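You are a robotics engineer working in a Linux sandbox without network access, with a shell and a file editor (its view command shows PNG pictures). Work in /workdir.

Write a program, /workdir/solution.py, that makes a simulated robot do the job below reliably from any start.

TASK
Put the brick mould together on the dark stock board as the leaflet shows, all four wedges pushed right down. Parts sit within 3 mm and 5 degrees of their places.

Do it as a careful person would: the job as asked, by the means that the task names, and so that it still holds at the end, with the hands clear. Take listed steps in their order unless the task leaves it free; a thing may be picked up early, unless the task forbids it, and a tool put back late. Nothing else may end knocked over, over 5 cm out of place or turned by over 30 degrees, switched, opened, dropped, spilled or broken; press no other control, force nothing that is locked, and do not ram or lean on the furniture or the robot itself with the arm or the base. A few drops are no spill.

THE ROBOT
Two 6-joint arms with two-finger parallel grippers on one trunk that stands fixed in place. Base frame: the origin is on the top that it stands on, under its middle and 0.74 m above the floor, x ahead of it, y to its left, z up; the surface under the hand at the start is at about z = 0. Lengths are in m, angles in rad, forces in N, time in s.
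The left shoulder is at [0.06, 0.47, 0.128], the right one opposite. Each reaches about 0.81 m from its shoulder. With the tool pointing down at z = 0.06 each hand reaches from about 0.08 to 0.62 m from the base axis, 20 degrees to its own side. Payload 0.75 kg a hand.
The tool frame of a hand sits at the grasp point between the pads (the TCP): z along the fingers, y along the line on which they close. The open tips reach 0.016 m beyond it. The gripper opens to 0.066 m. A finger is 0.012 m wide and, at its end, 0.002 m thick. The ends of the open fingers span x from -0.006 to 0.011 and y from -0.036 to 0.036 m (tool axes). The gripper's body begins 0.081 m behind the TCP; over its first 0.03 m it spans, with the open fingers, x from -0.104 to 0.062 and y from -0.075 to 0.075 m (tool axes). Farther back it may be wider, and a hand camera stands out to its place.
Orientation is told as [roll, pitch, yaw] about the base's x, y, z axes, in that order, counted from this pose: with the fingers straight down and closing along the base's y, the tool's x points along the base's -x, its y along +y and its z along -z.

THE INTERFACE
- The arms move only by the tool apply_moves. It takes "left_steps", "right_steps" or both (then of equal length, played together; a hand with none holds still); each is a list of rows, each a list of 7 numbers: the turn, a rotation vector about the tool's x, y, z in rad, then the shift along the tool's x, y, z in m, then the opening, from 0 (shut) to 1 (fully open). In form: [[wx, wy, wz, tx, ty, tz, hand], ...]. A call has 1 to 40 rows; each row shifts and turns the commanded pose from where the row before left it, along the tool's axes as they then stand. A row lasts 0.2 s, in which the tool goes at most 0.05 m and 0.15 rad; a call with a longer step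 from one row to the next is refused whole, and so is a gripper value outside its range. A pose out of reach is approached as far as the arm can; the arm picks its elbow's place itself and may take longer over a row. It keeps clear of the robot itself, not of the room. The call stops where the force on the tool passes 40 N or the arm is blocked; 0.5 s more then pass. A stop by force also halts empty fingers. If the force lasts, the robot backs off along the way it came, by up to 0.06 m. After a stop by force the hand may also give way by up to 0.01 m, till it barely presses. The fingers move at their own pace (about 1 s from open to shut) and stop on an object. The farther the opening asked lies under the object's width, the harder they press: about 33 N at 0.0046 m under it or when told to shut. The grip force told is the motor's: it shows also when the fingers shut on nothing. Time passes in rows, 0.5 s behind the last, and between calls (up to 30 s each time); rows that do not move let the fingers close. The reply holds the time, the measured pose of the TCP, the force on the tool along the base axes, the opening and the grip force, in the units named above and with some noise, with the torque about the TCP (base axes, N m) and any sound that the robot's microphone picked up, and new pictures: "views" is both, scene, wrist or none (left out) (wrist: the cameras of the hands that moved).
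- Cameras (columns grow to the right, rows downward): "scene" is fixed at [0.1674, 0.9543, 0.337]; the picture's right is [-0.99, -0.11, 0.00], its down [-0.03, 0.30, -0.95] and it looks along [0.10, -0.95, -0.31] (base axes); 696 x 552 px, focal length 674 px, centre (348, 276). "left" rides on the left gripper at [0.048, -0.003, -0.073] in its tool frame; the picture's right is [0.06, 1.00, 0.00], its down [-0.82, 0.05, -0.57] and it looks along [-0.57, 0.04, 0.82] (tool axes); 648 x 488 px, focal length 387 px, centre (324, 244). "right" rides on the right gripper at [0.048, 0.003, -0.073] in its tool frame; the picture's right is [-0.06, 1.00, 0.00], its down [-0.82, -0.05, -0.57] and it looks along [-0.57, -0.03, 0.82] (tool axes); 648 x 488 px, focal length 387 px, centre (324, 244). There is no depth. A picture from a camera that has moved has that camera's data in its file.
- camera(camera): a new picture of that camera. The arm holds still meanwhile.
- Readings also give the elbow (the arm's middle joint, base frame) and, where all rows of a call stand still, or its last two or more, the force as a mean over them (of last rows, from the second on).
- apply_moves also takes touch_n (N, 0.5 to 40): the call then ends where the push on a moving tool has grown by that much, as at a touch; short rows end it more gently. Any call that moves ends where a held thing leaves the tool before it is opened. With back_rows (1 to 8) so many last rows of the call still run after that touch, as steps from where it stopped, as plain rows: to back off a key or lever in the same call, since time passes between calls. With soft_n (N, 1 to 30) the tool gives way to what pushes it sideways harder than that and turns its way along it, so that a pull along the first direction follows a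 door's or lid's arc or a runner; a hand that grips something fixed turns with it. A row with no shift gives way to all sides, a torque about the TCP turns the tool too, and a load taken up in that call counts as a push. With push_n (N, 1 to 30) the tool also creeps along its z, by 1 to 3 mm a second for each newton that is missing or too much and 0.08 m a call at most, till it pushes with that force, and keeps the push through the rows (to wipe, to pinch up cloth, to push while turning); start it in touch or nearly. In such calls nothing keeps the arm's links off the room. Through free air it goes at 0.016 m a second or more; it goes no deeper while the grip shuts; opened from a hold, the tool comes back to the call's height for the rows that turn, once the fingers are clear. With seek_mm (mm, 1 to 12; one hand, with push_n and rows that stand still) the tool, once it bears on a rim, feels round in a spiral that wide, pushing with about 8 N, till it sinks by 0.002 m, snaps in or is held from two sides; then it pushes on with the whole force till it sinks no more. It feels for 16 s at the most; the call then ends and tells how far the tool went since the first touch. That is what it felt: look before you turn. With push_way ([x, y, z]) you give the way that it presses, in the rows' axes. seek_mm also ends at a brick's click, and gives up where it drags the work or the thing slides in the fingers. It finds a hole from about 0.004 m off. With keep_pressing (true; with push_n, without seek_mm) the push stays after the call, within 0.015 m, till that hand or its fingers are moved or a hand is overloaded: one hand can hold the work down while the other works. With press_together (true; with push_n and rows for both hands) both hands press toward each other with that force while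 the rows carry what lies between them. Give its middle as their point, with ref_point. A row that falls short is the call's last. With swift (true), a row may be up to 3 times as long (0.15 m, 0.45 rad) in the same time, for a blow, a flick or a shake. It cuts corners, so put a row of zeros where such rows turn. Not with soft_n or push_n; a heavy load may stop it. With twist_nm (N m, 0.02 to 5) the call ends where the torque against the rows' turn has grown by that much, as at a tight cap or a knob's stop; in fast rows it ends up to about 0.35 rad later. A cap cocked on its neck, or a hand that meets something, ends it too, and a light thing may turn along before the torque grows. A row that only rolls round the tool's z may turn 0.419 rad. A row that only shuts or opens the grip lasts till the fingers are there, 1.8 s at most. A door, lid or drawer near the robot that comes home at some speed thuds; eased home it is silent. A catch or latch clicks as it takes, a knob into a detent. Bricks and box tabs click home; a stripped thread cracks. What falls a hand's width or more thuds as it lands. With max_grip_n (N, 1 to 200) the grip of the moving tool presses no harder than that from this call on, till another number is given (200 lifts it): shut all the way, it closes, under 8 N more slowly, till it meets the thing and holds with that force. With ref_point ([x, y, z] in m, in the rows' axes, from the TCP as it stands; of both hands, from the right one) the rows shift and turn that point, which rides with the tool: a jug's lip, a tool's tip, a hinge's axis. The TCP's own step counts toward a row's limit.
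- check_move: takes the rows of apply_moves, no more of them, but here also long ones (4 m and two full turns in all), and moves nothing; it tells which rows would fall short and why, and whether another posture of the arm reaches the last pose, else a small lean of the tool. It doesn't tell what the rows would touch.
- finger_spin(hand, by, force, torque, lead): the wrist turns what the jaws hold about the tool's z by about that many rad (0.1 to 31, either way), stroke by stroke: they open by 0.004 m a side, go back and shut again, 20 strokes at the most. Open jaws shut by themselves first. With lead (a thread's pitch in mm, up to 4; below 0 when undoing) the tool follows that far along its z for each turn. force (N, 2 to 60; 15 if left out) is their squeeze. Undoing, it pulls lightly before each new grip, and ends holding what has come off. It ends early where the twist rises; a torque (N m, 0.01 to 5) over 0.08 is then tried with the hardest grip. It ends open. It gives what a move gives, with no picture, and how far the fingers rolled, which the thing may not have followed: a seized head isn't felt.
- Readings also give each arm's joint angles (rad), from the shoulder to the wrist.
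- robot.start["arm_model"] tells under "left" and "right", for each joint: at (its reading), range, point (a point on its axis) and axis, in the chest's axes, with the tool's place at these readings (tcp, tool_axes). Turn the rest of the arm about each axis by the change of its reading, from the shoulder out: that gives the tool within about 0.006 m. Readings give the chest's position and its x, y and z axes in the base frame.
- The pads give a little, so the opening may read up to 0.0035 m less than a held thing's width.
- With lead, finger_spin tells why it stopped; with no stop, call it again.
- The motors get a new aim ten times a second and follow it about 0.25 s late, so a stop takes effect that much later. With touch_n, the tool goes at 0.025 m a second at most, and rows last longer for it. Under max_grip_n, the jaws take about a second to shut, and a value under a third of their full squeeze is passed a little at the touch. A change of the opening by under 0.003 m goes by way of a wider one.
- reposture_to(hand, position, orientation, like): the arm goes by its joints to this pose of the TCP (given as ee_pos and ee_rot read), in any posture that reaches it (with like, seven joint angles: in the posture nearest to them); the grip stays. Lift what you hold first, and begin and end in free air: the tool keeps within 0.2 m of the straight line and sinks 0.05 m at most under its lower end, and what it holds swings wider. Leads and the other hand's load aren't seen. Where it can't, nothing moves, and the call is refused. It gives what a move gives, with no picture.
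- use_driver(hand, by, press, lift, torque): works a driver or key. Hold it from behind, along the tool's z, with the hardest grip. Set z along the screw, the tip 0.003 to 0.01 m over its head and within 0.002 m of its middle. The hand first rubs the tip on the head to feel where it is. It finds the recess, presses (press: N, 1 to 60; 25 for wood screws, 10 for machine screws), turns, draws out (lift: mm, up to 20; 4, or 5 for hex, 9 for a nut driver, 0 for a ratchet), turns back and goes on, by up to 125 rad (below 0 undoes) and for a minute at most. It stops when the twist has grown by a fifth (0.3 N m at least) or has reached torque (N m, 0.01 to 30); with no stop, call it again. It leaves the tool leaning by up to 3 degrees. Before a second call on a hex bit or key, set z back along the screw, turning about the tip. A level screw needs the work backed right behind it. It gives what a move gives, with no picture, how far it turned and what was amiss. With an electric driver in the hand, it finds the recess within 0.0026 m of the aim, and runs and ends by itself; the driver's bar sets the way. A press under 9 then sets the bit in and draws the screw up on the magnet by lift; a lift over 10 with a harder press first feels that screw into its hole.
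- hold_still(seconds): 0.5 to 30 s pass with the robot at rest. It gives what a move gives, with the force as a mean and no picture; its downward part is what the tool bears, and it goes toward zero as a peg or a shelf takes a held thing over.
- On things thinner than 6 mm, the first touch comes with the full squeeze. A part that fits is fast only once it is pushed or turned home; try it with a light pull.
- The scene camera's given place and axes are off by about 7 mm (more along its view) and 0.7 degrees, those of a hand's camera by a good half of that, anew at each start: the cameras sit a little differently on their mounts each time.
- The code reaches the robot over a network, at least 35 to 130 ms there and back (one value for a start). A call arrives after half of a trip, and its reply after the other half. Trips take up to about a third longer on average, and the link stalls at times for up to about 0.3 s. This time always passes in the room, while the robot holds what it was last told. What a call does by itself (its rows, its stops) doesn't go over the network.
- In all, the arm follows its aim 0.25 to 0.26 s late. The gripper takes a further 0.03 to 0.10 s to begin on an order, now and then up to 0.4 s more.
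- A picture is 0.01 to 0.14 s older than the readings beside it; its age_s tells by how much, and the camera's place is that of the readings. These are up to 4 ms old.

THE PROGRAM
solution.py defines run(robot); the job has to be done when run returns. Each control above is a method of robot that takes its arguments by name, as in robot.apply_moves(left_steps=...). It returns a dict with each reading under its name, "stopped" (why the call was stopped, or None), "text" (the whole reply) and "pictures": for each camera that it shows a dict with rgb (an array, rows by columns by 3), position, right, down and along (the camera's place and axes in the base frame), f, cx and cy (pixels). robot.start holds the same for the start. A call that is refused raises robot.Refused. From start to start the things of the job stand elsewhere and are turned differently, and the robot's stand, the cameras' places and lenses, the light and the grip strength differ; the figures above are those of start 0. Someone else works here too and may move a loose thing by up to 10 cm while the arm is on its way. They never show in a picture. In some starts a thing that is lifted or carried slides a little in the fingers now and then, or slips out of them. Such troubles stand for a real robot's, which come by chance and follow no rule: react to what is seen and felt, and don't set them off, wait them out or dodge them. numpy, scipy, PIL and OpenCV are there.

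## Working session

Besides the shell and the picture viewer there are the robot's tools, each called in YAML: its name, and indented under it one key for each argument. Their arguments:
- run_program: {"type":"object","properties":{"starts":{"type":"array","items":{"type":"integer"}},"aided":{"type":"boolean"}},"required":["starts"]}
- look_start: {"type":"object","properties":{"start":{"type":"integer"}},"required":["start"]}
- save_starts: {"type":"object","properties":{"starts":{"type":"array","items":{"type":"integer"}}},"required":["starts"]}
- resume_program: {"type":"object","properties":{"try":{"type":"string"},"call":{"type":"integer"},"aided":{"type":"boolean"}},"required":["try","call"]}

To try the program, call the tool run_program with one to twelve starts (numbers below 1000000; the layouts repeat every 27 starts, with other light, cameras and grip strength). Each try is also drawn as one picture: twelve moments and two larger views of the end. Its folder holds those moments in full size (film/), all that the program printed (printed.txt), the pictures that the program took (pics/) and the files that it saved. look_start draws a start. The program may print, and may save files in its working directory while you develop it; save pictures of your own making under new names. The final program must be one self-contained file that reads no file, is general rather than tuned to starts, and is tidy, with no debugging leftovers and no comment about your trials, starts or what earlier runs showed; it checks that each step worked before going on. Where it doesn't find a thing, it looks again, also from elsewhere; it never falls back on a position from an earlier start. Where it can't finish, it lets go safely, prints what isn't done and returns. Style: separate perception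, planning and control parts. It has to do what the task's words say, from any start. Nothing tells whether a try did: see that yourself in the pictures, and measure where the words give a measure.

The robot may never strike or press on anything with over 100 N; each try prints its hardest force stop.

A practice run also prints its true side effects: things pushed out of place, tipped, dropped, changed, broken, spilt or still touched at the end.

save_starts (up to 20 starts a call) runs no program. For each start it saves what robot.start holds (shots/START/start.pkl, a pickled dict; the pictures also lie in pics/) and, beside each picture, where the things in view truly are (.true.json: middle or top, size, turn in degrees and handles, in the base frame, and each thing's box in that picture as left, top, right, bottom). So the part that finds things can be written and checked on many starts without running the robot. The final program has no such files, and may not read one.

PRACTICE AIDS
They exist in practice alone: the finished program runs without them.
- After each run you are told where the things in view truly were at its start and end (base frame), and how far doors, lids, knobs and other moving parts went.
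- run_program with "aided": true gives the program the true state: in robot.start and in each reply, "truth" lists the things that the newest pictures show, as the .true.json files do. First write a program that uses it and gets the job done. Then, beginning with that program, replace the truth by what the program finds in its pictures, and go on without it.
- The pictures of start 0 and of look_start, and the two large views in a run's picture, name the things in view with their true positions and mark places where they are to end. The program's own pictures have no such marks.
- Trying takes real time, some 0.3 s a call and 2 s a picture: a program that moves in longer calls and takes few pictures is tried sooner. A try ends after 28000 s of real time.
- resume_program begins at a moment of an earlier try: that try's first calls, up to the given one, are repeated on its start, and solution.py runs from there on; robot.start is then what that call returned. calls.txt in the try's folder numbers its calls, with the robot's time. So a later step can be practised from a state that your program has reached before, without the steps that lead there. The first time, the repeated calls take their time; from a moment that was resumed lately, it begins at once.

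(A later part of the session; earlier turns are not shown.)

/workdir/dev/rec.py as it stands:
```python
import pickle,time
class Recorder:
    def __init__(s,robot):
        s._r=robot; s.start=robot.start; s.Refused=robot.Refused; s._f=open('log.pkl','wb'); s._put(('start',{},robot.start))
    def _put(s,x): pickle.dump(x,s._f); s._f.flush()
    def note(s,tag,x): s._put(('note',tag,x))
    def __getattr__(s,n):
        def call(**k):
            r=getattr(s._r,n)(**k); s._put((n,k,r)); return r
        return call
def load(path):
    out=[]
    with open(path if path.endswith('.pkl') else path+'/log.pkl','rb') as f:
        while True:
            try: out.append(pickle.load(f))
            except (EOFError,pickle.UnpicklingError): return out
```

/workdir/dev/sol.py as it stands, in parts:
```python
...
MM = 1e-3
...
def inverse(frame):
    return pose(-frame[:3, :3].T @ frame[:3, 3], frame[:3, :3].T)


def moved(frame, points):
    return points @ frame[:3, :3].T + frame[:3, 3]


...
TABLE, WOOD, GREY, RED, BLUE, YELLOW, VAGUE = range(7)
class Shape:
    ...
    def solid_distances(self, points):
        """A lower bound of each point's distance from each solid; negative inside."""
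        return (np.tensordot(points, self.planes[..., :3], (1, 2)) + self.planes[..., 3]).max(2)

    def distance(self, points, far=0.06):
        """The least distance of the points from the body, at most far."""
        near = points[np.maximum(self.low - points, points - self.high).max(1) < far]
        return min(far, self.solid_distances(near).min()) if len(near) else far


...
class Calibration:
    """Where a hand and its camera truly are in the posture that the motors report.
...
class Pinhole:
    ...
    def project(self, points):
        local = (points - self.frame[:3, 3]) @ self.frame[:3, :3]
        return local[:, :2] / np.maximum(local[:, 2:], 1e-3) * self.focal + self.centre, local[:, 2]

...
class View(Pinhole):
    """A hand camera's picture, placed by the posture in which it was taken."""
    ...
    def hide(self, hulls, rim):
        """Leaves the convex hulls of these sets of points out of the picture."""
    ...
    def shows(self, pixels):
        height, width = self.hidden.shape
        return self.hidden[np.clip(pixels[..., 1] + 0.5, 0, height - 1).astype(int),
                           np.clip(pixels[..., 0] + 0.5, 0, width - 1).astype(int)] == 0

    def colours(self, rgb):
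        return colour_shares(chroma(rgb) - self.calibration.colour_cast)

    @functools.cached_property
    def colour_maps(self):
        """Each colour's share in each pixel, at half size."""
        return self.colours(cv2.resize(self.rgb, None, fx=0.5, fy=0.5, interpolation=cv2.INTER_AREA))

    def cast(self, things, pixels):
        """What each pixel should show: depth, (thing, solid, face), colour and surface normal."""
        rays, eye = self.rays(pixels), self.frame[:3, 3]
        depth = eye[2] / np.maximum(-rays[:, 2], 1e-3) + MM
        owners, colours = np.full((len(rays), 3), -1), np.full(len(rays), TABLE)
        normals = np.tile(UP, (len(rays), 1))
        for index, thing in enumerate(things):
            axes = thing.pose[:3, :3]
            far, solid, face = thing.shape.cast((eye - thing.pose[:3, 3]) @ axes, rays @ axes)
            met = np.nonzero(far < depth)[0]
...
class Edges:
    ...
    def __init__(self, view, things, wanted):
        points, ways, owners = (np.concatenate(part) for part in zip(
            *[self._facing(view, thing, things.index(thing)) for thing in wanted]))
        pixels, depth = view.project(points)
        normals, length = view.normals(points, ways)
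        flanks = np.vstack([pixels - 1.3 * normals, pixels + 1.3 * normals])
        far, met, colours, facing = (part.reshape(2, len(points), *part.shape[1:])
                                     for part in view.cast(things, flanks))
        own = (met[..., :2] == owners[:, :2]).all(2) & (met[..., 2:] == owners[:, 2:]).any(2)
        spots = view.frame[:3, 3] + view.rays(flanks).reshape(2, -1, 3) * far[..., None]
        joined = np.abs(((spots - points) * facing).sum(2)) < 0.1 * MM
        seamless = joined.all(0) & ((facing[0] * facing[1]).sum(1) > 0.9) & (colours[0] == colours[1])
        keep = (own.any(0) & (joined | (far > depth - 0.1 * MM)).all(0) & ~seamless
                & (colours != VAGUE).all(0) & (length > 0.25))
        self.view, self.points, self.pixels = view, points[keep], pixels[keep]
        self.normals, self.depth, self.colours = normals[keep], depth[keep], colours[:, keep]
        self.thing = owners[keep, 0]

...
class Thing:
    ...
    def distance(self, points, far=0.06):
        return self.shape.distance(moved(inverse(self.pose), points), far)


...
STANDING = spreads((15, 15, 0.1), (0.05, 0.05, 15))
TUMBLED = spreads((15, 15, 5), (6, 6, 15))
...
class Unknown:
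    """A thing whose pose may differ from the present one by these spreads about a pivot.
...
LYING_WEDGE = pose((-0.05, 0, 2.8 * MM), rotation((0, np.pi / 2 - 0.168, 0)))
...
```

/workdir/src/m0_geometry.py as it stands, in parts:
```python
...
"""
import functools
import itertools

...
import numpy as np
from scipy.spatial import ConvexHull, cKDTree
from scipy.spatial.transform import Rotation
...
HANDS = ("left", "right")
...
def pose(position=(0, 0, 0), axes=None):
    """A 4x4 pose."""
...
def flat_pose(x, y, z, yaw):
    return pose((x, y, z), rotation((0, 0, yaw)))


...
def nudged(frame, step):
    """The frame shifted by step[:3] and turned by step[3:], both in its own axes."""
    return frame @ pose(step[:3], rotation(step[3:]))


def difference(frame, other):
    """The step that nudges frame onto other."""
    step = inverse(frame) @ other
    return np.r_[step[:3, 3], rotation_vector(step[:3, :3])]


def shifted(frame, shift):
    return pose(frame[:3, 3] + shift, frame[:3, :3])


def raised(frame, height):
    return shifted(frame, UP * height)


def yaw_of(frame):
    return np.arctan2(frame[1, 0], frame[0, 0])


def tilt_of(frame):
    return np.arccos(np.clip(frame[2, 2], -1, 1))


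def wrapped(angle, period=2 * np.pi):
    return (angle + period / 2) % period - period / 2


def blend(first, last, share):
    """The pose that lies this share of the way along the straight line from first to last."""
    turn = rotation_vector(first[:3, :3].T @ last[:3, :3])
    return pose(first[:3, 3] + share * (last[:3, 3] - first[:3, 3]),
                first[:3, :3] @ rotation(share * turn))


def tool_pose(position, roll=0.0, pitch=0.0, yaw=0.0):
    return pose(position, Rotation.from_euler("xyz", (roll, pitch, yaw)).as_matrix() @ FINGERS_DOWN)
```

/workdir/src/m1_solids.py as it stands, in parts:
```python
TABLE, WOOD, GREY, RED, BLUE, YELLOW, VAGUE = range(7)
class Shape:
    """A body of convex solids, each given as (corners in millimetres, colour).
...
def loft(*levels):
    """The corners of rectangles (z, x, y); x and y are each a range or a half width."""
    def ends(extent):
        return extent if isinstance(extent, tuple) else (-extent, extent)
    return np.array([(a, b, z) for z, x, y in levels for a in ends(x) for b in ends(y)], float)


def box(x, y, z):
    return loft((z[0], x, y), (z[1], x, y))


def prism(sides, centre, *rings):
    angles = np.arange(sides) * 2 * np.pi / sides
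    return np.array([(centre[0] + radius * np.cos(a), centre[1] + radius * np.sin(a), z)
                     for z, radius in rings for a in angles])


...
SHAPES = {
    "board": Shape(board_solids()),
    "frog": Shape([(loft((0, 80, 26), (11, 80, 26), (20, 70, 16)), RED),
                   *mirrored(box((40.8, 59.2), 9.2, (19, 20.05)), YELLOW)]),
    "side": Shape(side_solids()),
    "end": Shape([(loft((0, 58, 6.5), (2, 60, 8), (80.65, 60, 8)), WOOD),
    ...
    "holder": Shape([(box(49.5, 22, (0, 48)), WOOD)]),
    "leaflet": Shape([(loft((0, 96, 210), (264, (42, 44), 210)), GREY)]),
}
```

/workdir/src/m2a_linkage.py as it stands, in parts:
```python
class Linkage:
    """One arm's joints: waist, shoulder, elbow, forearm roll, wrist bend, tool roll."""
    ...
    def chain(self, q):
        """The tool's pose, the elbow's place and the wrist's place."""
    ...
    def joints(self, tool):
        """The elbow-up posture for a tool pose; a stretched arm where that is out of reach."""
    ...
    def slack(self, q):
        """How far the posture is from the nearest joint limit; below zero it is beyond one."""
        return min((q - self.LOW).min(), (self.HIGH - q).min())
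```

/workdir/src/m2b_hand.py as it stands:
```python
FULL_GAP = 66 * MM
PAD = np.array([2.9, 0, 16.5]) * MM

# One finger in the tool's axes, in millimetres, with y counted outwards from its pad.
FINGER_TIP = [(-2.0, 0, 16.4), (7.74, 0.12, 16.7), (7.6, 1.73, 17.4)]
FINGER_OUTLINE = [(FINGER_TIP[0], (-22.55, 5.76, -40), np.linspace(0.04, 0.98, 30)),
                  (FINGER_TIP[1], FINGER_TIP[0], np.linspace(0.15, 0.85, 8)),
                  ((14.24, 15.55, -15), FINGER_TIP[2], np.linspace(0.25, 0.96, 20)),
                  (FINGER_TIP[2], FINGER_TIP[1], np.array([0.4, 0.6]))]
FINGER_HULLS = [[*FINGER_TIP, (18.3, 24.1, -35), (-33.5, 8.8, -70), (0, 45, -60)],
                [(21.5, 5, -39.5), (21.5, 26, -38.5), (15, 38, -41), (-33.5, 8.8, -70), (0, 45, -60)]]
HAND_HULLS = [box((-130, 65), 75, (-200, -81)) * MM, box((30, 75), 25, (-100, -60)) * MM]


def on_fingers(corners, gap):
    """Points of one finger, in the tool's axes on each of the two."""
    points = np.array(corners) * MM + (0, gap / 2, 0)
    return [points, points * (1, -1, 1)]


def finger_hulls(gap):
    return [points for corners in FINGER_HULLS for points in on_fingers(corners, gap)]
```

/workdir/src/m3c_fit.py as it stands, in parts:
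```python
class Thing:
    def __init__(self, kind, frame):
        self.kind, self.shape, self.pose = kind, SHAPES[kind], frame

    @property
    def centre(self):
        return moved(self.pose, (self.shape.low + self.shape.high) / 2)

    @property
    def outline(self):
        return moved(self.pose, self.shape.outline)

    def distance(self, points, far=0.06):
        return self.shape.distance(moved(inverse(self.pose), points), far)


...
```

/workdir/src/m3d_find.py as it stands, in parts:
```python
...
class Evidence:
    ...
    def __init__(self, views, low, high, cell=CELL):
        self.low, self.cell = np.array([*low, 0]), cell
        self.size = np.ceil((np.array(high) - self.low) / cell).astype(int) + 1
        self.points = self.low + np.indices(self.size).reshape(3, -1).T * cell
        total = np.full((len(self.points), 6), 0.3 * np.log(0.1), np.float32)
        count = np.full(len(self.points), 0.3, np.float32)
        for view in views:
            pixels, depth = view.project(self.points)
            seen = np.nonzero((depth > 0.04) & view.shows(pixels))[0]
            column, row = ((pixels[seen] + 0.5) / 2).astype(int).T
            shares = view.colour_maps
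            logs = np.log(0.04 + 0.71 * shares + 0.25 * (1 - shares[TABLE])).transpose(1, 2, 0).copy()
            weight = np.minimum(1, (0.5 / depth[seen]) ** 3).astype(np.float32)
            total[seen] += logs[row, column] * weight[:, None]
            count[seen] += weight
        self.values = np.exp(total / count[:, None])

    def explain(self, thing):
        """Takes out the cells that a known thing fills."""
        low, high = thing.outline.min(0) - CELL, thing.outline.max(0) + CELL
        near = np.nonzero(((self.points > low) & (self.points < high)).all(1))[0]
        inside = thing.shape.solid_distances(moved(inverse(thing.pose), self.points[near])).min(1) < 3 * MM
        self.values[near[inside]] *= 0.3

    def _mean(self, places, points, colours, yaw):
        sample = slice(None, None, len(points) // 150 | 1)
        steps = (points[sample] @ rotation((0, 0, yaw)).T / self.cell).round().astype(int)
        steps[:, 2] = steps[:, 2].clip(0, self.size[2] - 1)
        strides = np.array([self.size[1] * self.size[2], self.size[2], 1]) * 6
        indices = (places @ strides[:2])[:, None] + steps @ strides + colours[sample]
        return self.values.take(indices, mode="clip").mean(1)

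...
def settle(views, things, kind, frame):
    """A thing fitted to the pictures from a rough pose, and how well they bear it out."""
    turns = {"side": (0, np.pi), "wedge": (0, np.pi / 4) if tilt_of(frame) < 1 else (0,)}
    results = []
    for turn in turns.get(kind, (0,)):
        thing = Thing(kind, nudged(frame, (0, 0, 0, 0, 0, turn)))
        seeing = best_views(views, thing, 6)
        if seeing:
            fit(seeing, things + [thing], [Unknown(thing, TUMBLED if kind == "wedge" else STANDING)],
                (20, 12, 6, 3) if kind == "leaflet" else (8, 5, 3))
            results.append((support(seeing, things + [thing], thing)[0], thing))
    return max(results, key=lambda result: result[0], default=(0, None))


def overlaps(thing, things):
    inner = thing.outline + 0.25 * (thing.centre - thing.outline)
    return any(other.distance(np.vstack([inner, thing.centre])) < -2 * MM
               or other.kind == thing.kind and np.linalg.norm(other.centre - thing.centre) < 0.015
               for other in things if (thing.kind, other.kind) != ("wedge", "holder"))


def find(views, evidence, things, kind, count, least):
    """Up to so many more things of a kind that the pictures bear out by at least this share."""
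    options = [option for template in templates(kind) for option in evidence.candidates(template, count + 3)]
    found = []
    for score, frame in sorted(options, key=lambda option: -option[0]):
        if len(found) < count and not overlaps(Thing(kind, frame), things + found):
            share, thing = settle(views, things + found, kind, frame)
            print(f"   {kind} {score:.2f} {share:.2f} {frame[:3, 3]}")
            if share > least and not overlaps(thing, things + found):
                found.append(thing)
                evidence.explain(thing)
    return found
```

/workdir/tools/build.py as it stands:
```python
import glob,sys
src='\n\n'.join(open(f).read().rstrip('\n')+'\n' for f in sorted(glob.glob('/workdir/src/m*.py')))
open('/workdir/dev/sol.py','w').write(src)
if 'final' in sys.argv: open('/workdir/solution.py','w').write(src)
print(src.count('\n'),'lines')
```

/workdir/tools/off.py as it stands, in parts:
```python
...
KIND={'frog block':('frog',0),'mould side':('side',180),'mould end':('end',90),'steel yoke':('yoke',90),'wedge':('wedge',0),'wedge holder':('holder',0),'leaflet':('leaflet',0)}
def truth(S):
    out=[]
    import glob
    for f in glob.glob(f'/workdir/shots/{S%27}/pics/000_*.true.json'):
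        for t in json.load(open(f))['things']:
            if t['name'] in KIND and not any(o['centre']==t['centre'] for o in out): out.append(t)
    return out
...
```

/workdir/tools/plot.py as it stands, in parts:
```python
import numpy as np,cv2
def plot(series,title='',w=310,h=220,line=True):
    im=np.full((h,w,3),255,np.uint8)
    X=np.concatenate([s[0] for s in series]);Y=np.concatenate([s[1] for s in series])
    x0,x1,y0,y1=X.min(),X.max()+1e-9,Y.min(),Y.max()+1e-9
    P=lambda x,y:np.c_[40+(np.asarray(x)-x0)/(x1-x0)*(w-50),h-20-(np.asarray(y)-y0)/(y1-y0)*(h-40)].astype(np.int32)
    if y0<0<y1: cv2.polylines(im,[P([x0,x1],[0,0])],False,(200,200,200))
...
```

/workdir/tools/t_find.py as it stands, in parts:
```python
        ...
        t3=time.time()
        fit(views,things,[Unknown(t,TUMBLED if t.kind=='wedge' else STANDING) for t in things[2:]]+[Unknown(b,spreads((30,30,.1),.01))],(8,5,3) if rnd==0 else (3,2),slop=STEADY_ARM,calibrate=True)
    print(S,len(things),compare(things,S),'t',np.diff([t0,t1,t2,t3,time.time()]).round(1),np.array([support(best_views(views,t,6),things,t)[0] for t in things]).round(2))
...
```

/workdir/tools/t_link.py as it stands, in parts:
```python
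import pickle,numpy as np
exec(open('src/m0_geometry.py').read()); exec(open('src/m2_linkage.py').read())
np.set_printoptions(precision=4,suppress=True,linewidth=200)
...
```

View /workdir/out/a.png

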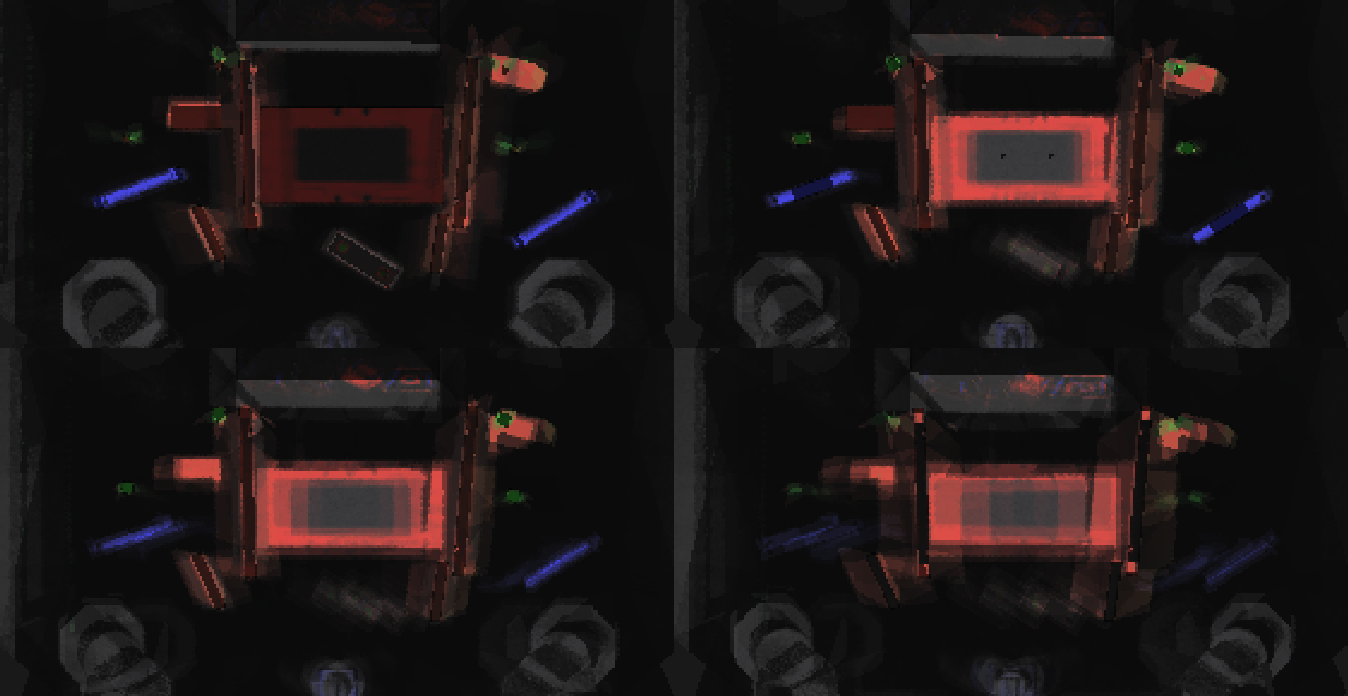

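```bash
cd /workdir; export OMP_NUM_THREADS=1 OPENBLAS_NUM_THREADS=1; python3 - <<'EOF'
s=open('src/m3d_find.py').read()
a=s.index("    def explain("); b=s.index("    def _mean(")
s=s[:a]+'''    def explain(self, thing):
        """Discounts a known thing's colours wherever it stands."""
        outline = cv2.convexHull(((thing.outline - self.low)[:, 1::-1] / self.cell).round().astype(np.int32))
        under = cv2.fillConvexPoly(np.zeros(self.size[:2], np.uint8), outline, 1)
        for colour in set(thing.shape.colours) - {VAGUE}:
            self.values[under > 0, :, colour] *= 0.3

'''+s[b:]
s=s.replace("self.values = np.exp(total / count[:, None])","self.values = np.exp(total / count[:, None]).reshape(*self.size, 6)")
s=s.replace("self.points = self.low + np.indices(self.size).reshape(3, -1).T * cell","points = self.low + np.indices(self.size).reshape(3, -1).T * cell")
s=s.replace("np.full((len(self.points), 6)","np.full((len(points), 6)").replace("np.full(len(self.points), 0.3","np.full(len(points), 0.3").replace("view.project(self.points)","view.project(points)")
a=s.index("def overlaps("); b=s.index("def find(")
s=s[:a]+'''def overlaps(thing, things):
    inner = thing.outline + 0.25 * (thing.centre - thing.outline)
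    return any((other.shape.solid_distances(moved(inverse(other.pose), inner)).min(1) < 0).mean() > 0.3
               or other.kind == thing.kind and np.linalg.norm(other.centre - thing.centre) < 0.015
               for other in things if (thing.kind, other.kind) != ("wedge", "holder"))


def leeway(thing, things):
    """How a resting thing's pose may be off: one that is small or may lean on another can tilt."""
    leaning = any(other.distance(thing.outline) < 2 * MM for other in things if other is not thing)
    return TUMBLED if thing.kind == "wedge" or leaning and thing.kind == "yoke" else STANDING


'''+s[b:]
s=s.replace('[Unknown(thing, TUMBLED if kind == "wedge" else STANDING)]','[Unknown(thing, leeway(thing, things))]')
open('src/m3d_find.py','w').write(s)
EOF
python3 tools/build.py; cd tools; sed -i "s/TUMBLED if t.kind=='wedge' else STANDING/leeway(t,things)/" t_find.py
python3 t_find.py q 0 10 > /tmp/a & python3 t_find.py q 16 14 > /tmp/b; wait; cat /tmp/a /tmp/b
```

```text
877 lines
0 15 [] t [ 0.9 10.6  4.3  3.9] [0.83 0.67 0.81 0.89 0.89 0.76 0.89 0.9  0.84 0.83 0.77 0.84 0.85 0.84 0.87]
10 15 [] t [ 0.5 12.2  4.8  3.9] [0.84 0.24 0.86 0.82 0.72 0.81 0.9  0.9  0.87 0.72 0.78 0.87 0.88 0.8  0.76]
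16 15 [] t [ 0.8 12.2  5.2  5.4] [0.89 0.11 0.87 0.88 0.83 0.83 0.9  0.85 0.84 0.81 0.83 0.89 0.85 0.88 0.82]
14 15 [] t [ 0.4 10.6  4.5  3.4] [0.85 0.45 0.84 0.87 0.84 0.79 0.93 0.88 0.84 0.86 0.83 0.88 0.83 0.84 0.84]
```

```bash
cd /workdir; export OMP_NUM_THREADS=1 OPENBLAS_NUM_THREADS=1; python3 - <<'EOF'
s=open('src/m1_solids.py').read()
s=s.replace('''    "leaflet": Shape([(loft((0, 96, 210), (264, (42, 44), 210)), GREY)]),
''','''    "leaflet": Shape([(loft((0, 96, 210), (264, (42, 44), 210)), GREY)]),
    "foot": Shape([(prism(8, (0, 0), (0, 108), (22, 108)), VAGUE),
                   (prism(8, (0, 0), (22, 82), (170, 82)), VAGUE)]),
    "pole": Shape([(prism(8, (0, 0), (0, 62), (70, 62)), VAGUE),
                   (loft((70, 32, 32), (600, (-150, -90), 32)), VAGUE)]),
''')
open('src/m1_solids.py','w').write(s)
s=open('src/m2a_linkage.py').read()
s=s.replace('''        return min((q - self.LOW).min(), (self.HIGH - q).min())''','''        outwards = self.upper * np.sin(q[1]) + self.fore * np.sin(q[1] + q[2])
        return min((q - self.LOW).min(), (self.HIGH - q).min(), 5 * (outwards - 0.11))

    def bones(self, q):
        """Points along the upper arm and the forearm."""
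        _, elbow, wrist = self.chain(q)
        return np.vstack([np.linspace(self.shoulder, elbow, 7)[2:], np.linspace(elbow, wrist, 7)[1:]])''')
open('src/m2a_linkage.py','w').write(s)
s=open('src/m2b_hand.py').read()
s=s.replace("PAD = np.array([2.9, 0, 16.5]) * MM","PAD = np.array([2.9, 0, 12.5]) * MM")
s=s.replace("HAND_HULLS = [box((-130, 65), 75, (-200, -81)) * MM, box((30, 75), 25, (-100, -60)) * MM]",
"BODY_HULLS = [loft((-81, (-104, 62), 75), (-111, (-130, 65), 75), (-200, (-130, 65), 75)),\n              box((30, 75), 25, (-100, -60))]")
s+='''

@functools.cache
def hand_shape(gap_mm):
    return Shape([(corners, VAGUE) for corners in
                  [points / MM for points in finger_hulls(gap_mm * MM)] + BODY_HULLS])
'''
open('src/m2b_hand.py','w').write(s)
s=open('src/m3c_fit.py').read()
s=s.replace('''    def __init__(self, kind, frame):
        self.kind, self.shape, self.pose = kind, SHAPES[kind], frame
''','''    def __init__(self, kind, frame, shape=None):
        self.kind, self.shape, self.pose = kind, shape or SHAPES[kind], frame
''')
open('src/m3c_fit.py','w').write(s)
EOF
cat > src/m4_plan.py <<'EOF'
# ======================================================================================
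# Planning: the parts' places, clearance, grips, and routes
# ======================================================================================

Part = collections.namedtuple("Part", "count width opening grip_height entry symmetry")

# In the leaflet's order. The entry is how far above its seat a part first meets what guides it.
PARTS = {
    "frog": Part(1, 52 * MM, 66 * MM, 7.5 * MM, 11 * MM, 2),
    "side": Part(2, 18 * MM, 36 * MM, 64 * MM, 12 * MM, 1),
    "end": Part(2, 16 * MM, 34 * MM, 65 * MM, 82 * MM, 2),
    "yoke": Part(2, 23 * MM, 40 * MM, 37.5 * MM, 5 * MM, 2),
    "wedge": Part(4, 20 * MM, 38 * MM, 51.5 * MM, 42 * MM, 4),
}
BONE_RADIUS = 0.06


def design_places(kind):
    """The places of all the parts of a kind, in the board's frame."""
    places = {"frog": [(0, 0, 31.5, 90)],
              "side": [(63.7 * x, 0, 19.8, 90 * x) for x in (1, -1)],
              "end": [(0, 123.1 * y, 19.8, 0) for y in (1, -1)],
              "yoke": [(0, 158.6 * y, 65.7, 0) for y in (1, -1)],
              "wedge": [(79.5 * x, 158.6 * y, 59.9, 0) for y in (1, -1) for x in (1, -1)]}
    return [flat_pose(x * MM, y * MM, z * MM, np.radians(yaw)) for x, y, z, yaw in places[kind]]


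class Scene:
    """What stands on the table. Placed maps (kind, number of the place) to the part that is there."""

    def __init__(self, shoulders):
        self.fixtures = [Thing("pole", np.eye(4))] + [Thing("foot", pose((x, y, 0))) for x, y, _ in shoulders]
        self.board, self.loose, self.placed = None, [], {}

    @property
    def things(self):
        return self.fixtures + [self.board] * bool(self.board) + self.loose + list(self.placed.values())

    def free_places(self, kind):
        return [(kind, number) for number in range(PARTS[kind].count) if (kind, number) not in self.placed]

    def design(self, place):
        return self.board.pose @ design_places(place[0])[place[1]]

    def seat(self, place):
        """Where a part has to go, given where the parts that take it have come to lie."""
        kind, number = place
        design = self.design(place)
        if kind == "wedge":
            yoke = self.placed["yoke", number // 2].pose
            hole = min(moved(yoke, np.array([(79.55, 0, 34), (-79.55, 0, 34)]) * MM),
                       key=lambda point: np.linalg.norm(point - design[:3, 3]))
            return flat_pose(*hole[:2], design[2, 3], wrapped(yaw_of(yoke), np.pi))
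        if kind in ("end", "yoke"):
            along = moved(inverse(self.board.pose), design[:3, 3])[1]
            far, near = (moved(self.placed["side", k].pose, np.array([sign * along, 0, 0.08]))
                         for k, sign in enumerate((1, -1)))
            return flat_pose(*(far + near)[:2] / 2, design[2, 3], np.arctan2(*(far - near)[1::-1]))
        return design

    def room(self, points):
        """How far the points keep from the walls that may stand beside and behind the table."""
        x, y = (points[:, :2] - self.board.pose[:2, 3]).T
        return min(0.43 - x.max(), 0.74 - np.abs(y).max())


def clearance(scene, arm, postures, gap, load=None, ignored=()):
    """The least distance of the arm, its hand and its load (a shape and a grip) from all else."""
    tools = [arm.calibration.tool(q) for q in postures]
    bodies = [(hand_shape(round(gap / MM)), tools)]
    if load:
        bodies.append((load[0], [tool @ load[1] for tool in tools]))
    obstacles = [thing for thing in scene.things if thing not in ignored] + [arm.partner.body]
    spikes = np.vstack([thing.corners for thing in obstacles])
    bones = [arm.linkage.bones(q) for q in postures]
    every_bone = np.vstack(bones)
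    gaps = [scene.room(every_bone) - BONE_RADIUS]
    gaps += [thing.distance(every_bone, 2 * BONE_RADIUS) - BONE_RADIUS
             for thing in obstacles if thing.kind != "foot"]
    for shape, frames in bodies:
        points = np.vstack([moved(frame, shape.outline) for frame in frames])
        gaps += [points[:, 2].min(), scene.room(points), *(thing.distance(points) for thing in obstacles),
                 shape.distance(np.vstack([moved(inverse(frame), spikes) for frame in frames]))]
    if load:
        own = np.vstack([moved(inverse(frame), points[:7]) for frame, points in zip(bodies[1][1], bones)])
        gaps.append(load[0].distance(own, 2 * BONE_RADIUS) - BONE_RADIUS)
    return min(gaps)


@functools.cache
def grips(kind):
    """The ways to hold a part: its pose in the tool's axes, and by how much the hand leans."""
    part, options = PARTS[kind], []
    for lean in np.radians(range(-50, 51, 10)):
        for turn in np.arange(0, 2 * np.pi, np.pi / max(2, part.symmetry) * 2):
            height = part.grip_height + 3 * MM * abs(np.sin(lean)) * (kind == "frog")
            grip = pose(PAD) @ inverse(tool_pose((0, 0, height), pitch=lean, yaw=turn))
            outline = moved(grip, SHAPES[kind].outline)
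            if hand_shape(FULL_GAP / MM).solid_distances(outline)[:, -len(BODY_HULLS):].min() > 4 * MM:
                options.append((grip, abs(lean)))
    return options


def column_cost(scene, arm, tool, height, gap, ignored=()):
    """How awkward it is to come straight down to a tool pose from this height; inf if impossible."""
    postures = [arm.calibration.joints(raised(tool, h)) for h in (0, 7 * MM, height / 2, height)]
    slack = min(arm.linkage.slack(q) for q in postures)
    if slack < 0.03:
        return np.inf
    above = clearance(scene, arm, postures[1:], gap, ignored=ignored)
    if above < 2 * MM or clearance(scene, arm, postures[:1], gap, ignored=ignored) < 0.5 * MM:
        return np.inf
    return 0.25 / slack + (max(0, 9 * MM - above) / (2 * MM)) ** 2


def pick_height(thing):
    """How far a part is lifted, which is also from how far above the hand first looks at it."""
    return max(0.105 - thing.outline[:, 2].min(), 0.04)


def hover_height(kind):
    return {"frog": 0.04, "side": 0.055, "yoke": 0.055}.get(kind, PARTS[kind].entry + 0.018)


def turned_seats(kind, seat):
    symmetry = PARTS[kind].symmetry
    return [nudged(seat, (0, 0, 0, 0, 0, 2 * np.pi * k / symmetry)) for k in range(symmetry)]


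def seat_cost(scene, arm, kind, seat, grip, ignored):
    return column_cost(scene, arm, seat @ inverse(grip), hover_height(kind),
                       PARTS[kind].width + 0.01, ignored)


Transfer = collections.namedtuple("Transfer", "cost arm thing grip place")
NO_TRANSFER = Transfer(np.inf, None, None, None, None)


def pick_options(scene, arms, thing):
    """Each arm and grip with which a thing can be taken, as (cost, arm, grip), the best first."""
    options = [(4 * lean ** 2 + column_cost(scene, arm, thing.pose @ inverse(grip), pick_height(thing),
                                            PARTS[thing.kind].opening, [thing]), arm, grip)
               for arm in arms for grip, lean in grips(thing.kind)]
    return sorted((option for option in options if option[0] < np.inf), key=lambda option: option[0])


def best_transfer(scene, thing, options, place, seat):
    best = NO_TRANSFER
    for cost, arm, grip in options:
        if cost < best.cost:
            cost += min(seat_cost(scene, arm, thing.kind, turned, grip, [thing])
                        for turned in turned_seats(thing.kind, seat))
            if cost < best.cost:
                best = Transfer(cost, arm, thing, grip, place)
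    return best


def plan_transfers(scene, arms, kind):
    """The loose parts of a kind shared out among the free places, the easiest transfer first."""
    table = []
    for thing in (thing for thing in scene.loose if thing.kind == kind):
        options = pick_options(scene, arms, thing)
        table.append([best_transfer(scene, thing, options, place, scene.seat(place))
                      for place in scene.free_places(kind)])
    if not table:
        return []
    pairs = linear_sum_assignment([[min(transfer.cost, 1e3) for transfer in row] for row in table])
    return sorted((table[row][column] for row, column in zip(*pairs)), key=lambda transfer: transfer.cost)


def joint_path(arm, corners, stride):
    """Postures along straight lines in joint space, starting and ending gently.

    From one to the next the tool goes about a stride at most, or turns by three times as much.
    """
    fine = np.vstack([corners[:1]] + [np.linspace(a, b, 9)[1:] for a, b in zip(corners, corners[1:])])
    tools = [arm.linkage.tool(q) for q in fine]
    steps = np.array([difference(a, b) for a, b in zip(tools, tools[1:])])
    lengths = np.maximum(np.linalg.norm(steps[:, :3], axis=1), np.linalg.norm(steps[:, 3:], axis=1) / 3.3)
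    marks = np.r_[0, np.cumsum(np.maximum(lengths, np.abs(np.diff(fine, axis=0)).max(1) / 5) + 1e-9)]
    count = int(marks[-1] / stride) + 4
    paces = np.minimum(np.minimum(np.arange(count) + 0.7, np.arange(count)[::-1] + 0.5) / 3, 1)
    stops = np.cumsum(paces) / paces.sum() * marks[-1]
    return list(np.array([np.interp(stops, marks, joint) for joint in fine.T]).T)


def plan_route(scene, arm, goal, gap, load=None):
    """The corners of a way through joint space that keeps clear of everything, or None."""
    ignored = [arm.held]
    ends = clearance(scene, arm, [arm.q, goal], gap, load, ignored)
    wanted, chance = min(0.022, ends - 2 * MM), np.random.default_rng(0)
    best = (min(6 * MM, ends - 4 * MM), None)
    for attempt in range(90):
        vias = []
        for share in ((), (0.5,), (0.2, 0.8))[attempt and 1 + attempt % 2]:
            middle = arm.q + share * (goal - arm.q)
            middle[5] += chance.normal() * attempt / 100
            shift = np.r_[chance.normal(size=2) * attempt * MM, 0.015 + chance.random() * (0.03 + attempt * MM)]
            vias.append(arm.linkage.joints(shifted(arm.linkage.tool(middle), shift)))
        if all(arm.linkage.slack(q) > 0.03 for q in vias):
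            corners = [arm.q, *vias, goal]
            free = clearance(scene, arm, joint_path(arm, corners, 0.025), gap, load, ignored)
            if free >= wanted:
                return corners
            best = max(best, (free, corners), key=lambda option: option[0])
    return best[1]
EOF
python3 - <<'EOF'
s=open('src/m0_geometry.py').read()
s=s.replace("import functools\n","import collections\nimport functools\n").replace("from scipy.spatial import ConvexHull","from scipy.optimize import linear_sum_assignment\nfrom scipy.spatial import ConvexHull")
open('src/m0_geometry.py','w').write(s)
s=open('src/m3c_fit.py').read()
s=s.replace('''    @property
    def outline(self):''','''    @property
    def corners(self):
        return moved(self.pose, self.shape.corners)

    @property
    def outline(self):''')
open('src/m3c_fit.py','w').write(s)
EOF
cat > src/m5_control.py <<'EOF'
# ======================================================================================
# Control: following paths with soft joints, gripping, taking pictures
# ======================================================================================


class Setback(Exception):
    """A step went wrong in a way that calls for a fresh look."""


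def read_tool(reply, hand):
    return tool_pose(reply[f"{hand}_ee_pos"], *reply[f"{hand}_ee_rot"])


def read_mount(reply, hand):
    """The camera's nominal pose on the gripper."""
    picture = reply["pictures"][hand]
    axes = np.array([picture["right"], picture["down"], picture["along"]]).T
    camera = pose(picture["position"], Rotation.from_matrix(axes).as_matrix())
    return inverse(read_tool(reply, hand)) @ camera


class Arm:
    """One arm's state, and the lead by which its commands make up for sag and friction."""

    FRICTION = np.array([2, 13, 6, 0.5, 2.5, 2.5]) * 1e-3

    def __init__(self, hand, start):
        self.hand, self.partner = hand, None
        self.linkage = Linkage(start["arm_model"][hand], np.array(start["chest position"]))
        self.calibration = Calibration(self.linkage, read_mount(start, hand))
        self.aim = read_tool(start, hand)
        self.q = self.linkage.joints(self.aim)
        self.gap, self.opening = start[f"{hand}_finger_gap"], FULL_GAP
        self.way, self.bias = np.array([0.0, 1, 1, 0, 0, 0]), np.zeros(6)
        self.held, self.grip = None, None

    @property
    def tool(self):
        return self.calibration.tool(self.q)

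    @property
    def body(self):
        return Thing("hand", self.tool, hand_shape(FULL_GAP / MM))

    @property
    def load(self):
        return self.held and (self.held.shape, self.grip)

    def own_side(self, q):
        """A posture given for the left arm, mirrored if this is the right one."""
        return np.array(q) * (1 if self.hand == "left" else np.array([-1, 1, 1, -1, 1, -1]))

    def hulls(self):
        """Sets of points whose convex hulls cover the arm."""
        _, elbow, wrist = self.linkage.chain(self.q)
        block = box(1, 1, (-1, 1)) * 0.045
        return ([moved(self.tool, points) for points in finger_hulls(self.gap) + [c * MM for c in BODY_HULLS]]
                + [np.vstack([elbow + block, joint + block]) for joint in (wrist, self.linkage.shoulder)])

    def lead(self, q):
        upper, fore = np.sin(q[1]), np.sin(q[1] + q[2])
        sag = np.array([0, 0.018 * upper + 0.0125 * fore, 0.008 * fore, 0, 0, 0])
        return self.bias - sag + self.FRICTION * self.way

    def rows(self, path):
        """The rows that take the arm through these postures; None stands for a still row."""
        rows, last = [], self.q.copy()
        for q in path:
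            step = np.zeros(6)
            if q is not None:
                moving = np.abs(q - last) > 6e-4
                self.way[moving], last[moving] = np.sign(q - last)[moving], q[moving]
                step = difference(self.aim, self.linkage.tool(q + self.lead(q)))
                excess = max(1, np.linalg.norm(step[:3]) / 0.049, np.linalg.norm(step[3:]) / 0.148)
                step = (step / excess).round(4)
                self.aim = nudged(self.aim, step)
            rows.append([*step[3:].tolist(), *step[:3].tolist(), round(min(1.0, self.opening / FULL_GAP), 4)])
        return rows

    def note(self, reply):
        self.q = self.linkage.joints(read_tool(reply, self.hand))
        self.gap = reply[f"{self.hand}_finger_gap"]
        if self.held:
            self.held.pose = self.tool @ self.grip

    def learn(self):
        """Takes into the lead what the arm, at rest in free air, trails its command by."""
        miss = self.linkage.joints(self.aim) - self.q - self.lead(self.q)
        self.bias = np.clip(self.bias + 0.8 * miss, -0.03, 0.03)


class Rig:
    """Both arms, and the calls that move them."""

    def __init__(self, robot):
        self.robot = robot
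        self.arms = left, right = [Arm(hand, robot.start) for hand in HANDS]
        left.partner, right.partner = right, left

    def follow(self, paths, look=False, free=True, **options):
        """Moves each arm through its postures; free tells that nothing is to be touched."""
        length = max(map(len, paths.values())) + look
        for first in range(0, length, 40):
            count = min(40, length - first)
            steps = {f"{arm.hand}_steps": arm.rows((path + [None] * length)[first:first + count])
                     for arm, path in paths.items()}
            if look and first + count == length:
                options["views"] = "wrist"
            reply = self.robot.apply_moves(**steps, **options)
            for arm in self.arms:
                arm.note(reply)
            if reply["stopped"] or options.get("push_n"):
                for arm in paths:
                    arm.aim = read_tool(reply, arm.hand)
            if reply["stopped"]:
                raise Setback(reply["stopped"])
            for arm in paths if free else ():
                arm.learn()
        return reply

    def view(self, arm, reply):
        view = View(reply["pictures"][arm.hand], arm.calibration, arm.q, arm.gap)
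        view.hide(arm.partner.hulls(), 3)
        return view

    def look(self, arm):
        return self.view(arm, self.follow({arm: []}, look=True, free=False))

    def line(self, arm, tool, stride, free=True):
        """Moves the tool straight to a pose."""
        start = arm.tool
        step = difference(start, tool)
        count = max(3, int(max(np.linalg.norm(step[:3]), np.linalg.norm(step[3:]) / 3.3) / stride) + 1)
        path = [arm.calibration.joints(blend(start, tool, (k + 1) / count)) for k in range(count)]
        if min(map(arm.linkage.slack, path)) < -0.06:
            raise Setback("a pose is out of reach")
        self.follow({arm: path}, free=free)

    def steer(self, arm, tool, key, stride=4 * MM, free=True):
        """Like line, but leaves a tiny turn undone and brings the key point home by a shift alone."""
        if np.linalg.norm(difference(arm.tool, tool)[3:]) < 0.005:
            tool = shifted(arm.tool, moved(tool, key) - moved(arm.tool, key))
        self.line(arm, tool, stride, free)

    def set_fingers(self, arm, opening):
        arm.opening = opening
        self.follow({arm: [None] * 3}, free=False)
EOF
python3 tools/build.py; cd tools; cat > t_plan.py <<'EOF'
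from off import *
def truth_scene(S):
    st=pickle.load(open(f'/workdir/shots/{S}/start.pkl','rb'))
    class R: start=st
    rig=Rig(R); sc=Scene([a.linkage.shoulder for a in rig.arms]); T=truth(S); sides=[]
    for t in T:
        kind,dy=KIND[t['name']]
        if kind=='leaflet': dy=90
        M=flat_pose(*t['centre'][:2],t['foot_top_z'][0],np.radians(t['yaw']+dy))
        if t['tilt']>60: M=flat_pose(.297,-.351,0,np.radians(205))@LYING_WEDGE
        sc.loose.append(Thing(kind,M))
    return rig,sc
BOARD=pickle.load(open('/workdir/out/boards.pkl','rb'))
PARK=[0,-.1,1.5,0,1.74,0]
if __name__=='__main__':
  for S in map(int,sys.argv[1:]):
    rig,sc=truth_scene(S); sc.board=Thing('board',pose((*BOARD[S],0))); t0=time.time(); out=[]
    for a in rig.arms: a.q=a.own_side(PARK)
    for kind in PARTS:
        while sc.free_places(kind):
            P=plan_transfers(sc,rig.arms,kind)
            if not P or P[0].cost==np.inf:
                out.append(f'{kind}:NONE'); pl=sc.free_places(kind)[0]; th=[t for t in sc.loose if t.kind==kind]
                if th: sc.loose.remove(th[0])
                sc.placed[pl]=Thing(kind,sc.seat(pl)); continue
            p=P[0]; a=p.arm; th=p.thing
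            q1=a.calibration.joints(raised(th.pose@inverse(p.grip),pick_height(th))); r1=plan_route(sc,a,q1,PARTS[kind].opening); a.q=q1
            seat=min(turned_seats(kind,sc.seat(p.place)),key=lambda s:seat_cost(sc,a,kind,s,p.grip,[th]))
            a.held,a.grip=th,p.grip; q2=a.calibration.joints(raised(seat@inverse(p.grip),hover_height(kind))); r2=plan_route(sc,a,q2,PARTS[kind].width,a.load)
            a.held=None; th.pose=seat; sc.loose.remove(th); sc.placed[p.place]=th; a.q=a.own_side(PARK)
            out.append(f"{kind[0]}{a.hand[0].upper()}{np.degrees(np.pi-tilt_of(p.grip)):.0f}/{p.cost:.0f}"+('' if r1 else '!r1')+('' if r2 else '!r2'))
    print(S,np.round(BOARD[S],2),' '.join(out),round(time.time()-t0),flush=True)
EOF
ls ../out/*.pkl; python3 - <<'EOF'
import json,glob
print(json.load(open('/workdir/shots/3/pics/000_scene.true.json')).keys())
d=json.load(open('/workdir/shots/3/pics/000_scene.true.json'))
print({k:v for k,v in d.items() if k!='things'})
EOF
cat layouts.py | head -30
```

```text
1206 lines
../out/cams.pkl
../out/fing.pkl
../out/fing2.pkl
../out/poses4.pkl
../out/stage1_0.pkl
../out/stage1_10.pkl
../out/stage1_14.pkl
../out/stage1_16.pkl
../out/stage1_2.pkl
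../out/stage1_20.pkl
../out/stage1_21.pkl
../out/stage1_24.pkl
../out/stage1_3.pkl
../out/stage1_5.pkl
../out/stage1_7.pkl
../out/stage1_9.pkl
../out/stage2_0.pkl
../out/stage2_10.pkl
../out/stage2_14.pkl
../out/stage2_16.pkl
../out/stage2_2.pkl
../out/stage2_20.pkl
../out/stage2_21.pkl
../out/stage2_24.pkl
../out/stage2_3.pkl
../out/stage2_5.pkl
../out/stage2_7.pkl
../out/stage2_9.pkl
../out/state.pkl
dict_keys(['time_s', 'things'])
{'time_s': 0.0}
import json, numpy as np, cv2
col={'frog block':(0,0,255),'mould side':(60,140,200),'mould end':(0,200,200),'steel yoke':(255,100,0),'wedge':(0,255,255),'wedge holder':(120,180,220),'leaflet':(255,255,255)}
ims=[]
for s in range(27):
    T={}
    th=[]
    for c in ['scene','left','right']:
        for t in json.load(open(f'shots/{s}/pics/000_{c}.true.json'))['things']:
            k=(t['name'],tuple(t['centre']))
            if k not in T: T[k]=t
    im=np.zeros((300,400,3),np.uint8)+40
    def px(x,y): return (int(200-y*330),int(280-x*330))
    for t in T.values():
        a=np.radians(t['yaw']); R=np.array([[np.cos(a),-np.sin(a)],[np.sin(a),np.cos(a)]])
        pts=[px(*(np.array(t['centre'][:2])+R@(np.array(t['size'][:2])/2*q))) for q in [(1,1),(1,-1),(-1,-1),(-1,1)]]
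        cv2.polylines(im,[np.array(pts)],True,col.get(t['name'],(255,0,255)),1,cv2.LINE_AA)
        if t['name'] not in col: print(s,t)
        if t['tilt']: print(s,t)
    cv2.circle(im,px(.06,.47),8,(200,200,200)); cv2.circle(im,px(.06,-.47),8,(200,200,200))
    cv2.putText(im,f'{s} n={len(T)}',(5,20),0,.6,(255,255,255),1)
    cv2.rectangle(im,(0,0),(399,299),(100,100,100))
    ims.append(im)
ims+= [np.zeros_like(ims[0])]*3
cv2.imwrite('out/layouts.png',np.vstack([np.hstack(ims[i*5:i*5+5]) for i in range(6)]))
```

```bash
cd /workdir/tools; export OMP_NUM_THREADS=1 OPENBLAS_NUM_THREADS=1; python3 - <<'EOF'
from off import *
B={}
for S in range(27):
    T=truth(S); s=np.array([t['centre'][:2] for t in T if t['name']=='mould side']); l=[t['centre'][:2] for t in T if t['name']=='leaflet']
    m=s.mean(0); B[S]=(.33 if l and l[0][0]<.675 else .38,round((m[1]+.03)/.05)*.05-.03); print(S,len(T),m,l,np.round(B[S],2),end=' | ')
pickle.dump(B,open('/workdir/out/boards.pkl','wb'))
EOF
echo; python3 t_plan.py 0 2 4 6 8 10 12 14 16 18 20 22 24 26 > /tmp/a 2>&1 & python3 t_plan.py 1 3 5 7 9 11 13 15 17 19 21 23 25 > /tmp/b 2>&1; wait; cat /tmp/a /tmp/b | sort -n
```

```text
0 14 [ 0.404 -0.039] [[0.703, 0.0]] [ 0.38 -0.03] | 1 14 [0.326 0.068] [[0.622, 0.012]] [0.33 0.07] | 2 14 [ 0.332 -0.029] [[0.651, -0.069]] [ 0.33 -0.03] | 3 14 [0.31  0.064] [[0.706, 0.182]] [0.38 0.07] | 4 14 [0.387 0.06 ] [[0.688, 0.099]] [0.38 0.07] | 5 14 [ 0.296 -0.03 ] [[0.613, -0.039]] [ 0.33 -0.03] | 6 14 [ 0.379 -0.03 ] [[0.671, -0.08]] [ 0.33 -0.03] | 7 14 [ 0.295 -0.131] [[0.679, -0.229]] [ 0.38 -0.13] | 8 14 [0.4   0.027] [[0.694, 0.002]] [0.38 0.02] | 9 14 [ 0.301 -0.026] [[0.641, -0.026]] [ 0.33 -0.03] | 10 14 [0.388 0.073] [[0.672, 0.083]] [0.33 0.07] | 11 14 [0.339 0.11 ] [[0.692, 0.17]] [0.38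 0.12] | 12 14 [0.382 0.018] [[0.699, 0.015]] [0.38 0.02] | 13 14 [0.397 0.026] [[0.707, -0.019]] [0.38 0.02] | 14 14 [ 0.357 -0.028] [[0.666, -0.03]] [ 0.33 -0.03] | 15 13 [0.325 0.021] [[0.655, -0.097]] [0.33 0.02] | 16 13 [ 0.39  -0.137] [] [ 0.38 -0.13] | 17 13 [ 0.38  -0.036] [[0.694, -0.119]] [ 0.38 -0.03] | 18 14 [ 0.353 -0.081] [[0.683, 0.004]] [ 0.38 -0.08] | 19 14 [0.413 0.069] [[0.709, 0.07]] [0.38 0.07] | 20 14 [0.328 0.119] [[0.643, 0.016]] [0.33 0.12] | 21 14 [ 0.36  -0.132] [[0.678, -0.174]] [ 0.38 -0.13] | 22 14 [0.34  0.072] [[0.654, 0.103]] [0.33 0.07] | 23 14 [0.362 0.068] [[0.69, 0.08]] [0.38 0.07] | 24 14 [0.371 0.022] [[0.686, 0.07]] [0.38 0.02] | 25 14 [ 0.352 -0.032] [[0.707, -0.106]] [ 0.38 -0.03] | 26 14 [ 0.375 -0.039] [[0.684, -0.023]] [ 0.38 -0.03] | 
0 [ 0.38 -0.03] fR0/1 sL10/1 sR20/2 eR10/1 eL10/1 yL10/1 yR10/1 wR0/1 wL0/1 wR10/1 wL10/1 27
1 [0.33 0.07] fL0/1 sL0/1 sR20/1 eR10/1 eL10/1 yR10/1 yL0/1 wL0/1 wR0/1 wR10/1 wL10/1 19
2 [ 0.33 -0.03] fR30/7 sL10/1 sR10/1 eL10/1 eR10/1 yR10/1 yL10/6 wL0/1 wR0/1 wL10/1 wR10/1 15
3 [0.38 0.07] fL0/1 sL10/1 sR20/2 eL0/1 eR10/1 yL0/1 yR10/2 wL0/1 wL10/1 wR30/3 wR20/3 14
4 [0.38 0.07] fL10/4 sL10/1 sR20/2 eR10/1 eL10/1 yR10/1 yL0/1 wL0/1 wL10/1 wR10/1 wR10/1 15
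5 [ 0.33 -0.03] fR10/1 sL10/1 sR10/1 eL10/1 eR10/1 yR0/1 yL20/2 wR0/1 wL10/1 wR10/1 wL0/2 20
6 [ 0.33 -0.03] frog:NONE sR10/1 sL10/1 eR10/1 eL10/1 yR0/1 yL0/1 wR0/1 wL0/1 wR0/1 wL10/1 19
7 [ 0.38 -0.13] fR0/1 sR0/1 sL30/3 eR0/1 eL30/2 yL10/1 yR0/1 wR0/1 wR10/1 wL10/1 wL30/2 17
8 [0.38 0.02] fR10/1 sR10/1 sL20/2 eR0/1 eL10/1 yL0/1 yR10/1 wR0/1 wR20/1 wL20/2 wL20/2 20
9 [ 0.33 -0.03] fR0/1 sR10/1 sL10/1 eL10/1 eR10/1 yR0/1 yL10/1 wL0/1 wR10/1 wL10/1 wR10/1 18
10 [0.33 0.07] fL0/1 sL0/1 sR10/2 eR10/1 eL10/1 yR10/1 yoke:NONE wL0/1 wR0/1 wL10/1 wR20/1 14
11 [0.38 0.12] fL0/1 sL0/1 sR30/4 eL0/1 eR20/2 yR10/1 yL10/1 wL0/1 wL10/1 wR0/1 wR20/2 18
12 [0.38 0.02] fL10/1 sR10/1 sL20/2 eL10/1 eR0/1 yR10/1 yL10/1 wL0/1 wR0/1 wL10/1 wR10/3 25
13 [0.38 0.02] fL10/1 sR10/1 sL20/2 eL0/1 eR10/1 yR0/1 yL0/1 wR0/1 wL10/1 wL10/1 wR10/1 26
14 [ 0.33 -0.03] fR20/2 sR10/1 sL10/1 eR0/1 eL10/1 yR0/1 yL10/1 wL0/1 wR10/1 wL10/1 wR10/1 19
15 [0.33 0.02] frog:NONE sR10/1 sL10/1 eR10/1 eL10/1 yR0/1 yL0/1 wL0/1 wR0/1 wL0/1 wedge:NONE 22
16 [ 0.38 -0.13] fR0/1 sR0/1 side:NONE eR0/1 eL30/2 yL10/2 yoke:NONE wR0/1 wR10/1 wL10/1 wR40/14 12
17 [ 0.38 -0.03] fR0/1 sL10/1 sR20/2 eR10/1 eL10/1 yR0/1 yL10/1 wR0/1 wL0/1 wL10/1 wedge:NONE 24
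18 [ 0.38 -0.08] fR0/1 sR10/1 sL20/2 eR10/1 eL10/1 yR0/1 yL10/1 wR0/1 wL10/1 wR0/1 wL20/1 21
19 [0.38 0.07] fL0/1 sL10/1 sR20/7 eL10/1 eR10/1 yR10/1 yL10/1 wL0/1 wR0/1 wL10/1 wR10/1 23
20 [0.33 0.12] fL0/1 sL0/1 sR20/3 eL10/1 eR10/1 yL0/1 yR10/1 wR10/1 wL0/1 wL10/1 wedge:NONE 13
21 [ 0.38 -0.13] fR0/1 sR0/1 side:NONE eR20/2 eL30/2 yR0/1 yL10/1 wR0/1 wR10/1 wL10/1 wL30/2 20
22 [0.33 0.07] fL10/1 sL0/1 sR10/2 eR10/1 eL10/1 yR10/1 yL10/2 wR0/1 wL0/1 wL0/1 wR40/3 18
23 [0.38 0.07] fL0/1 sL10/1 sR20/2 eR10/1 eL20/2 yR10/1 yL10/1 wR0/1 wL0/1 wR10/1 wL20/1 16
24 [0.38 0.02] fL10/1 sR10/1 sL20/2 eR10/1 eL10/1 yL10/1 yR10/1 wL0/1 wR0/1 wL10/1 wR20/1 23
25 [ 0.38 -0.03] fR10/1 sL10/1 sR20/2 eL10/1 eR10/1 yL0/1 yR0/1 wL0/1 wR10/1 wR10/1 wL10/1 23
26 [ 0.38 -0.03] fR10/1 sL10/1 sR20/2 eL10/1 eR10/1 yL0/1 yR10/1 wR0/1 wR10/1 wL10/1 wL30/10 21
```

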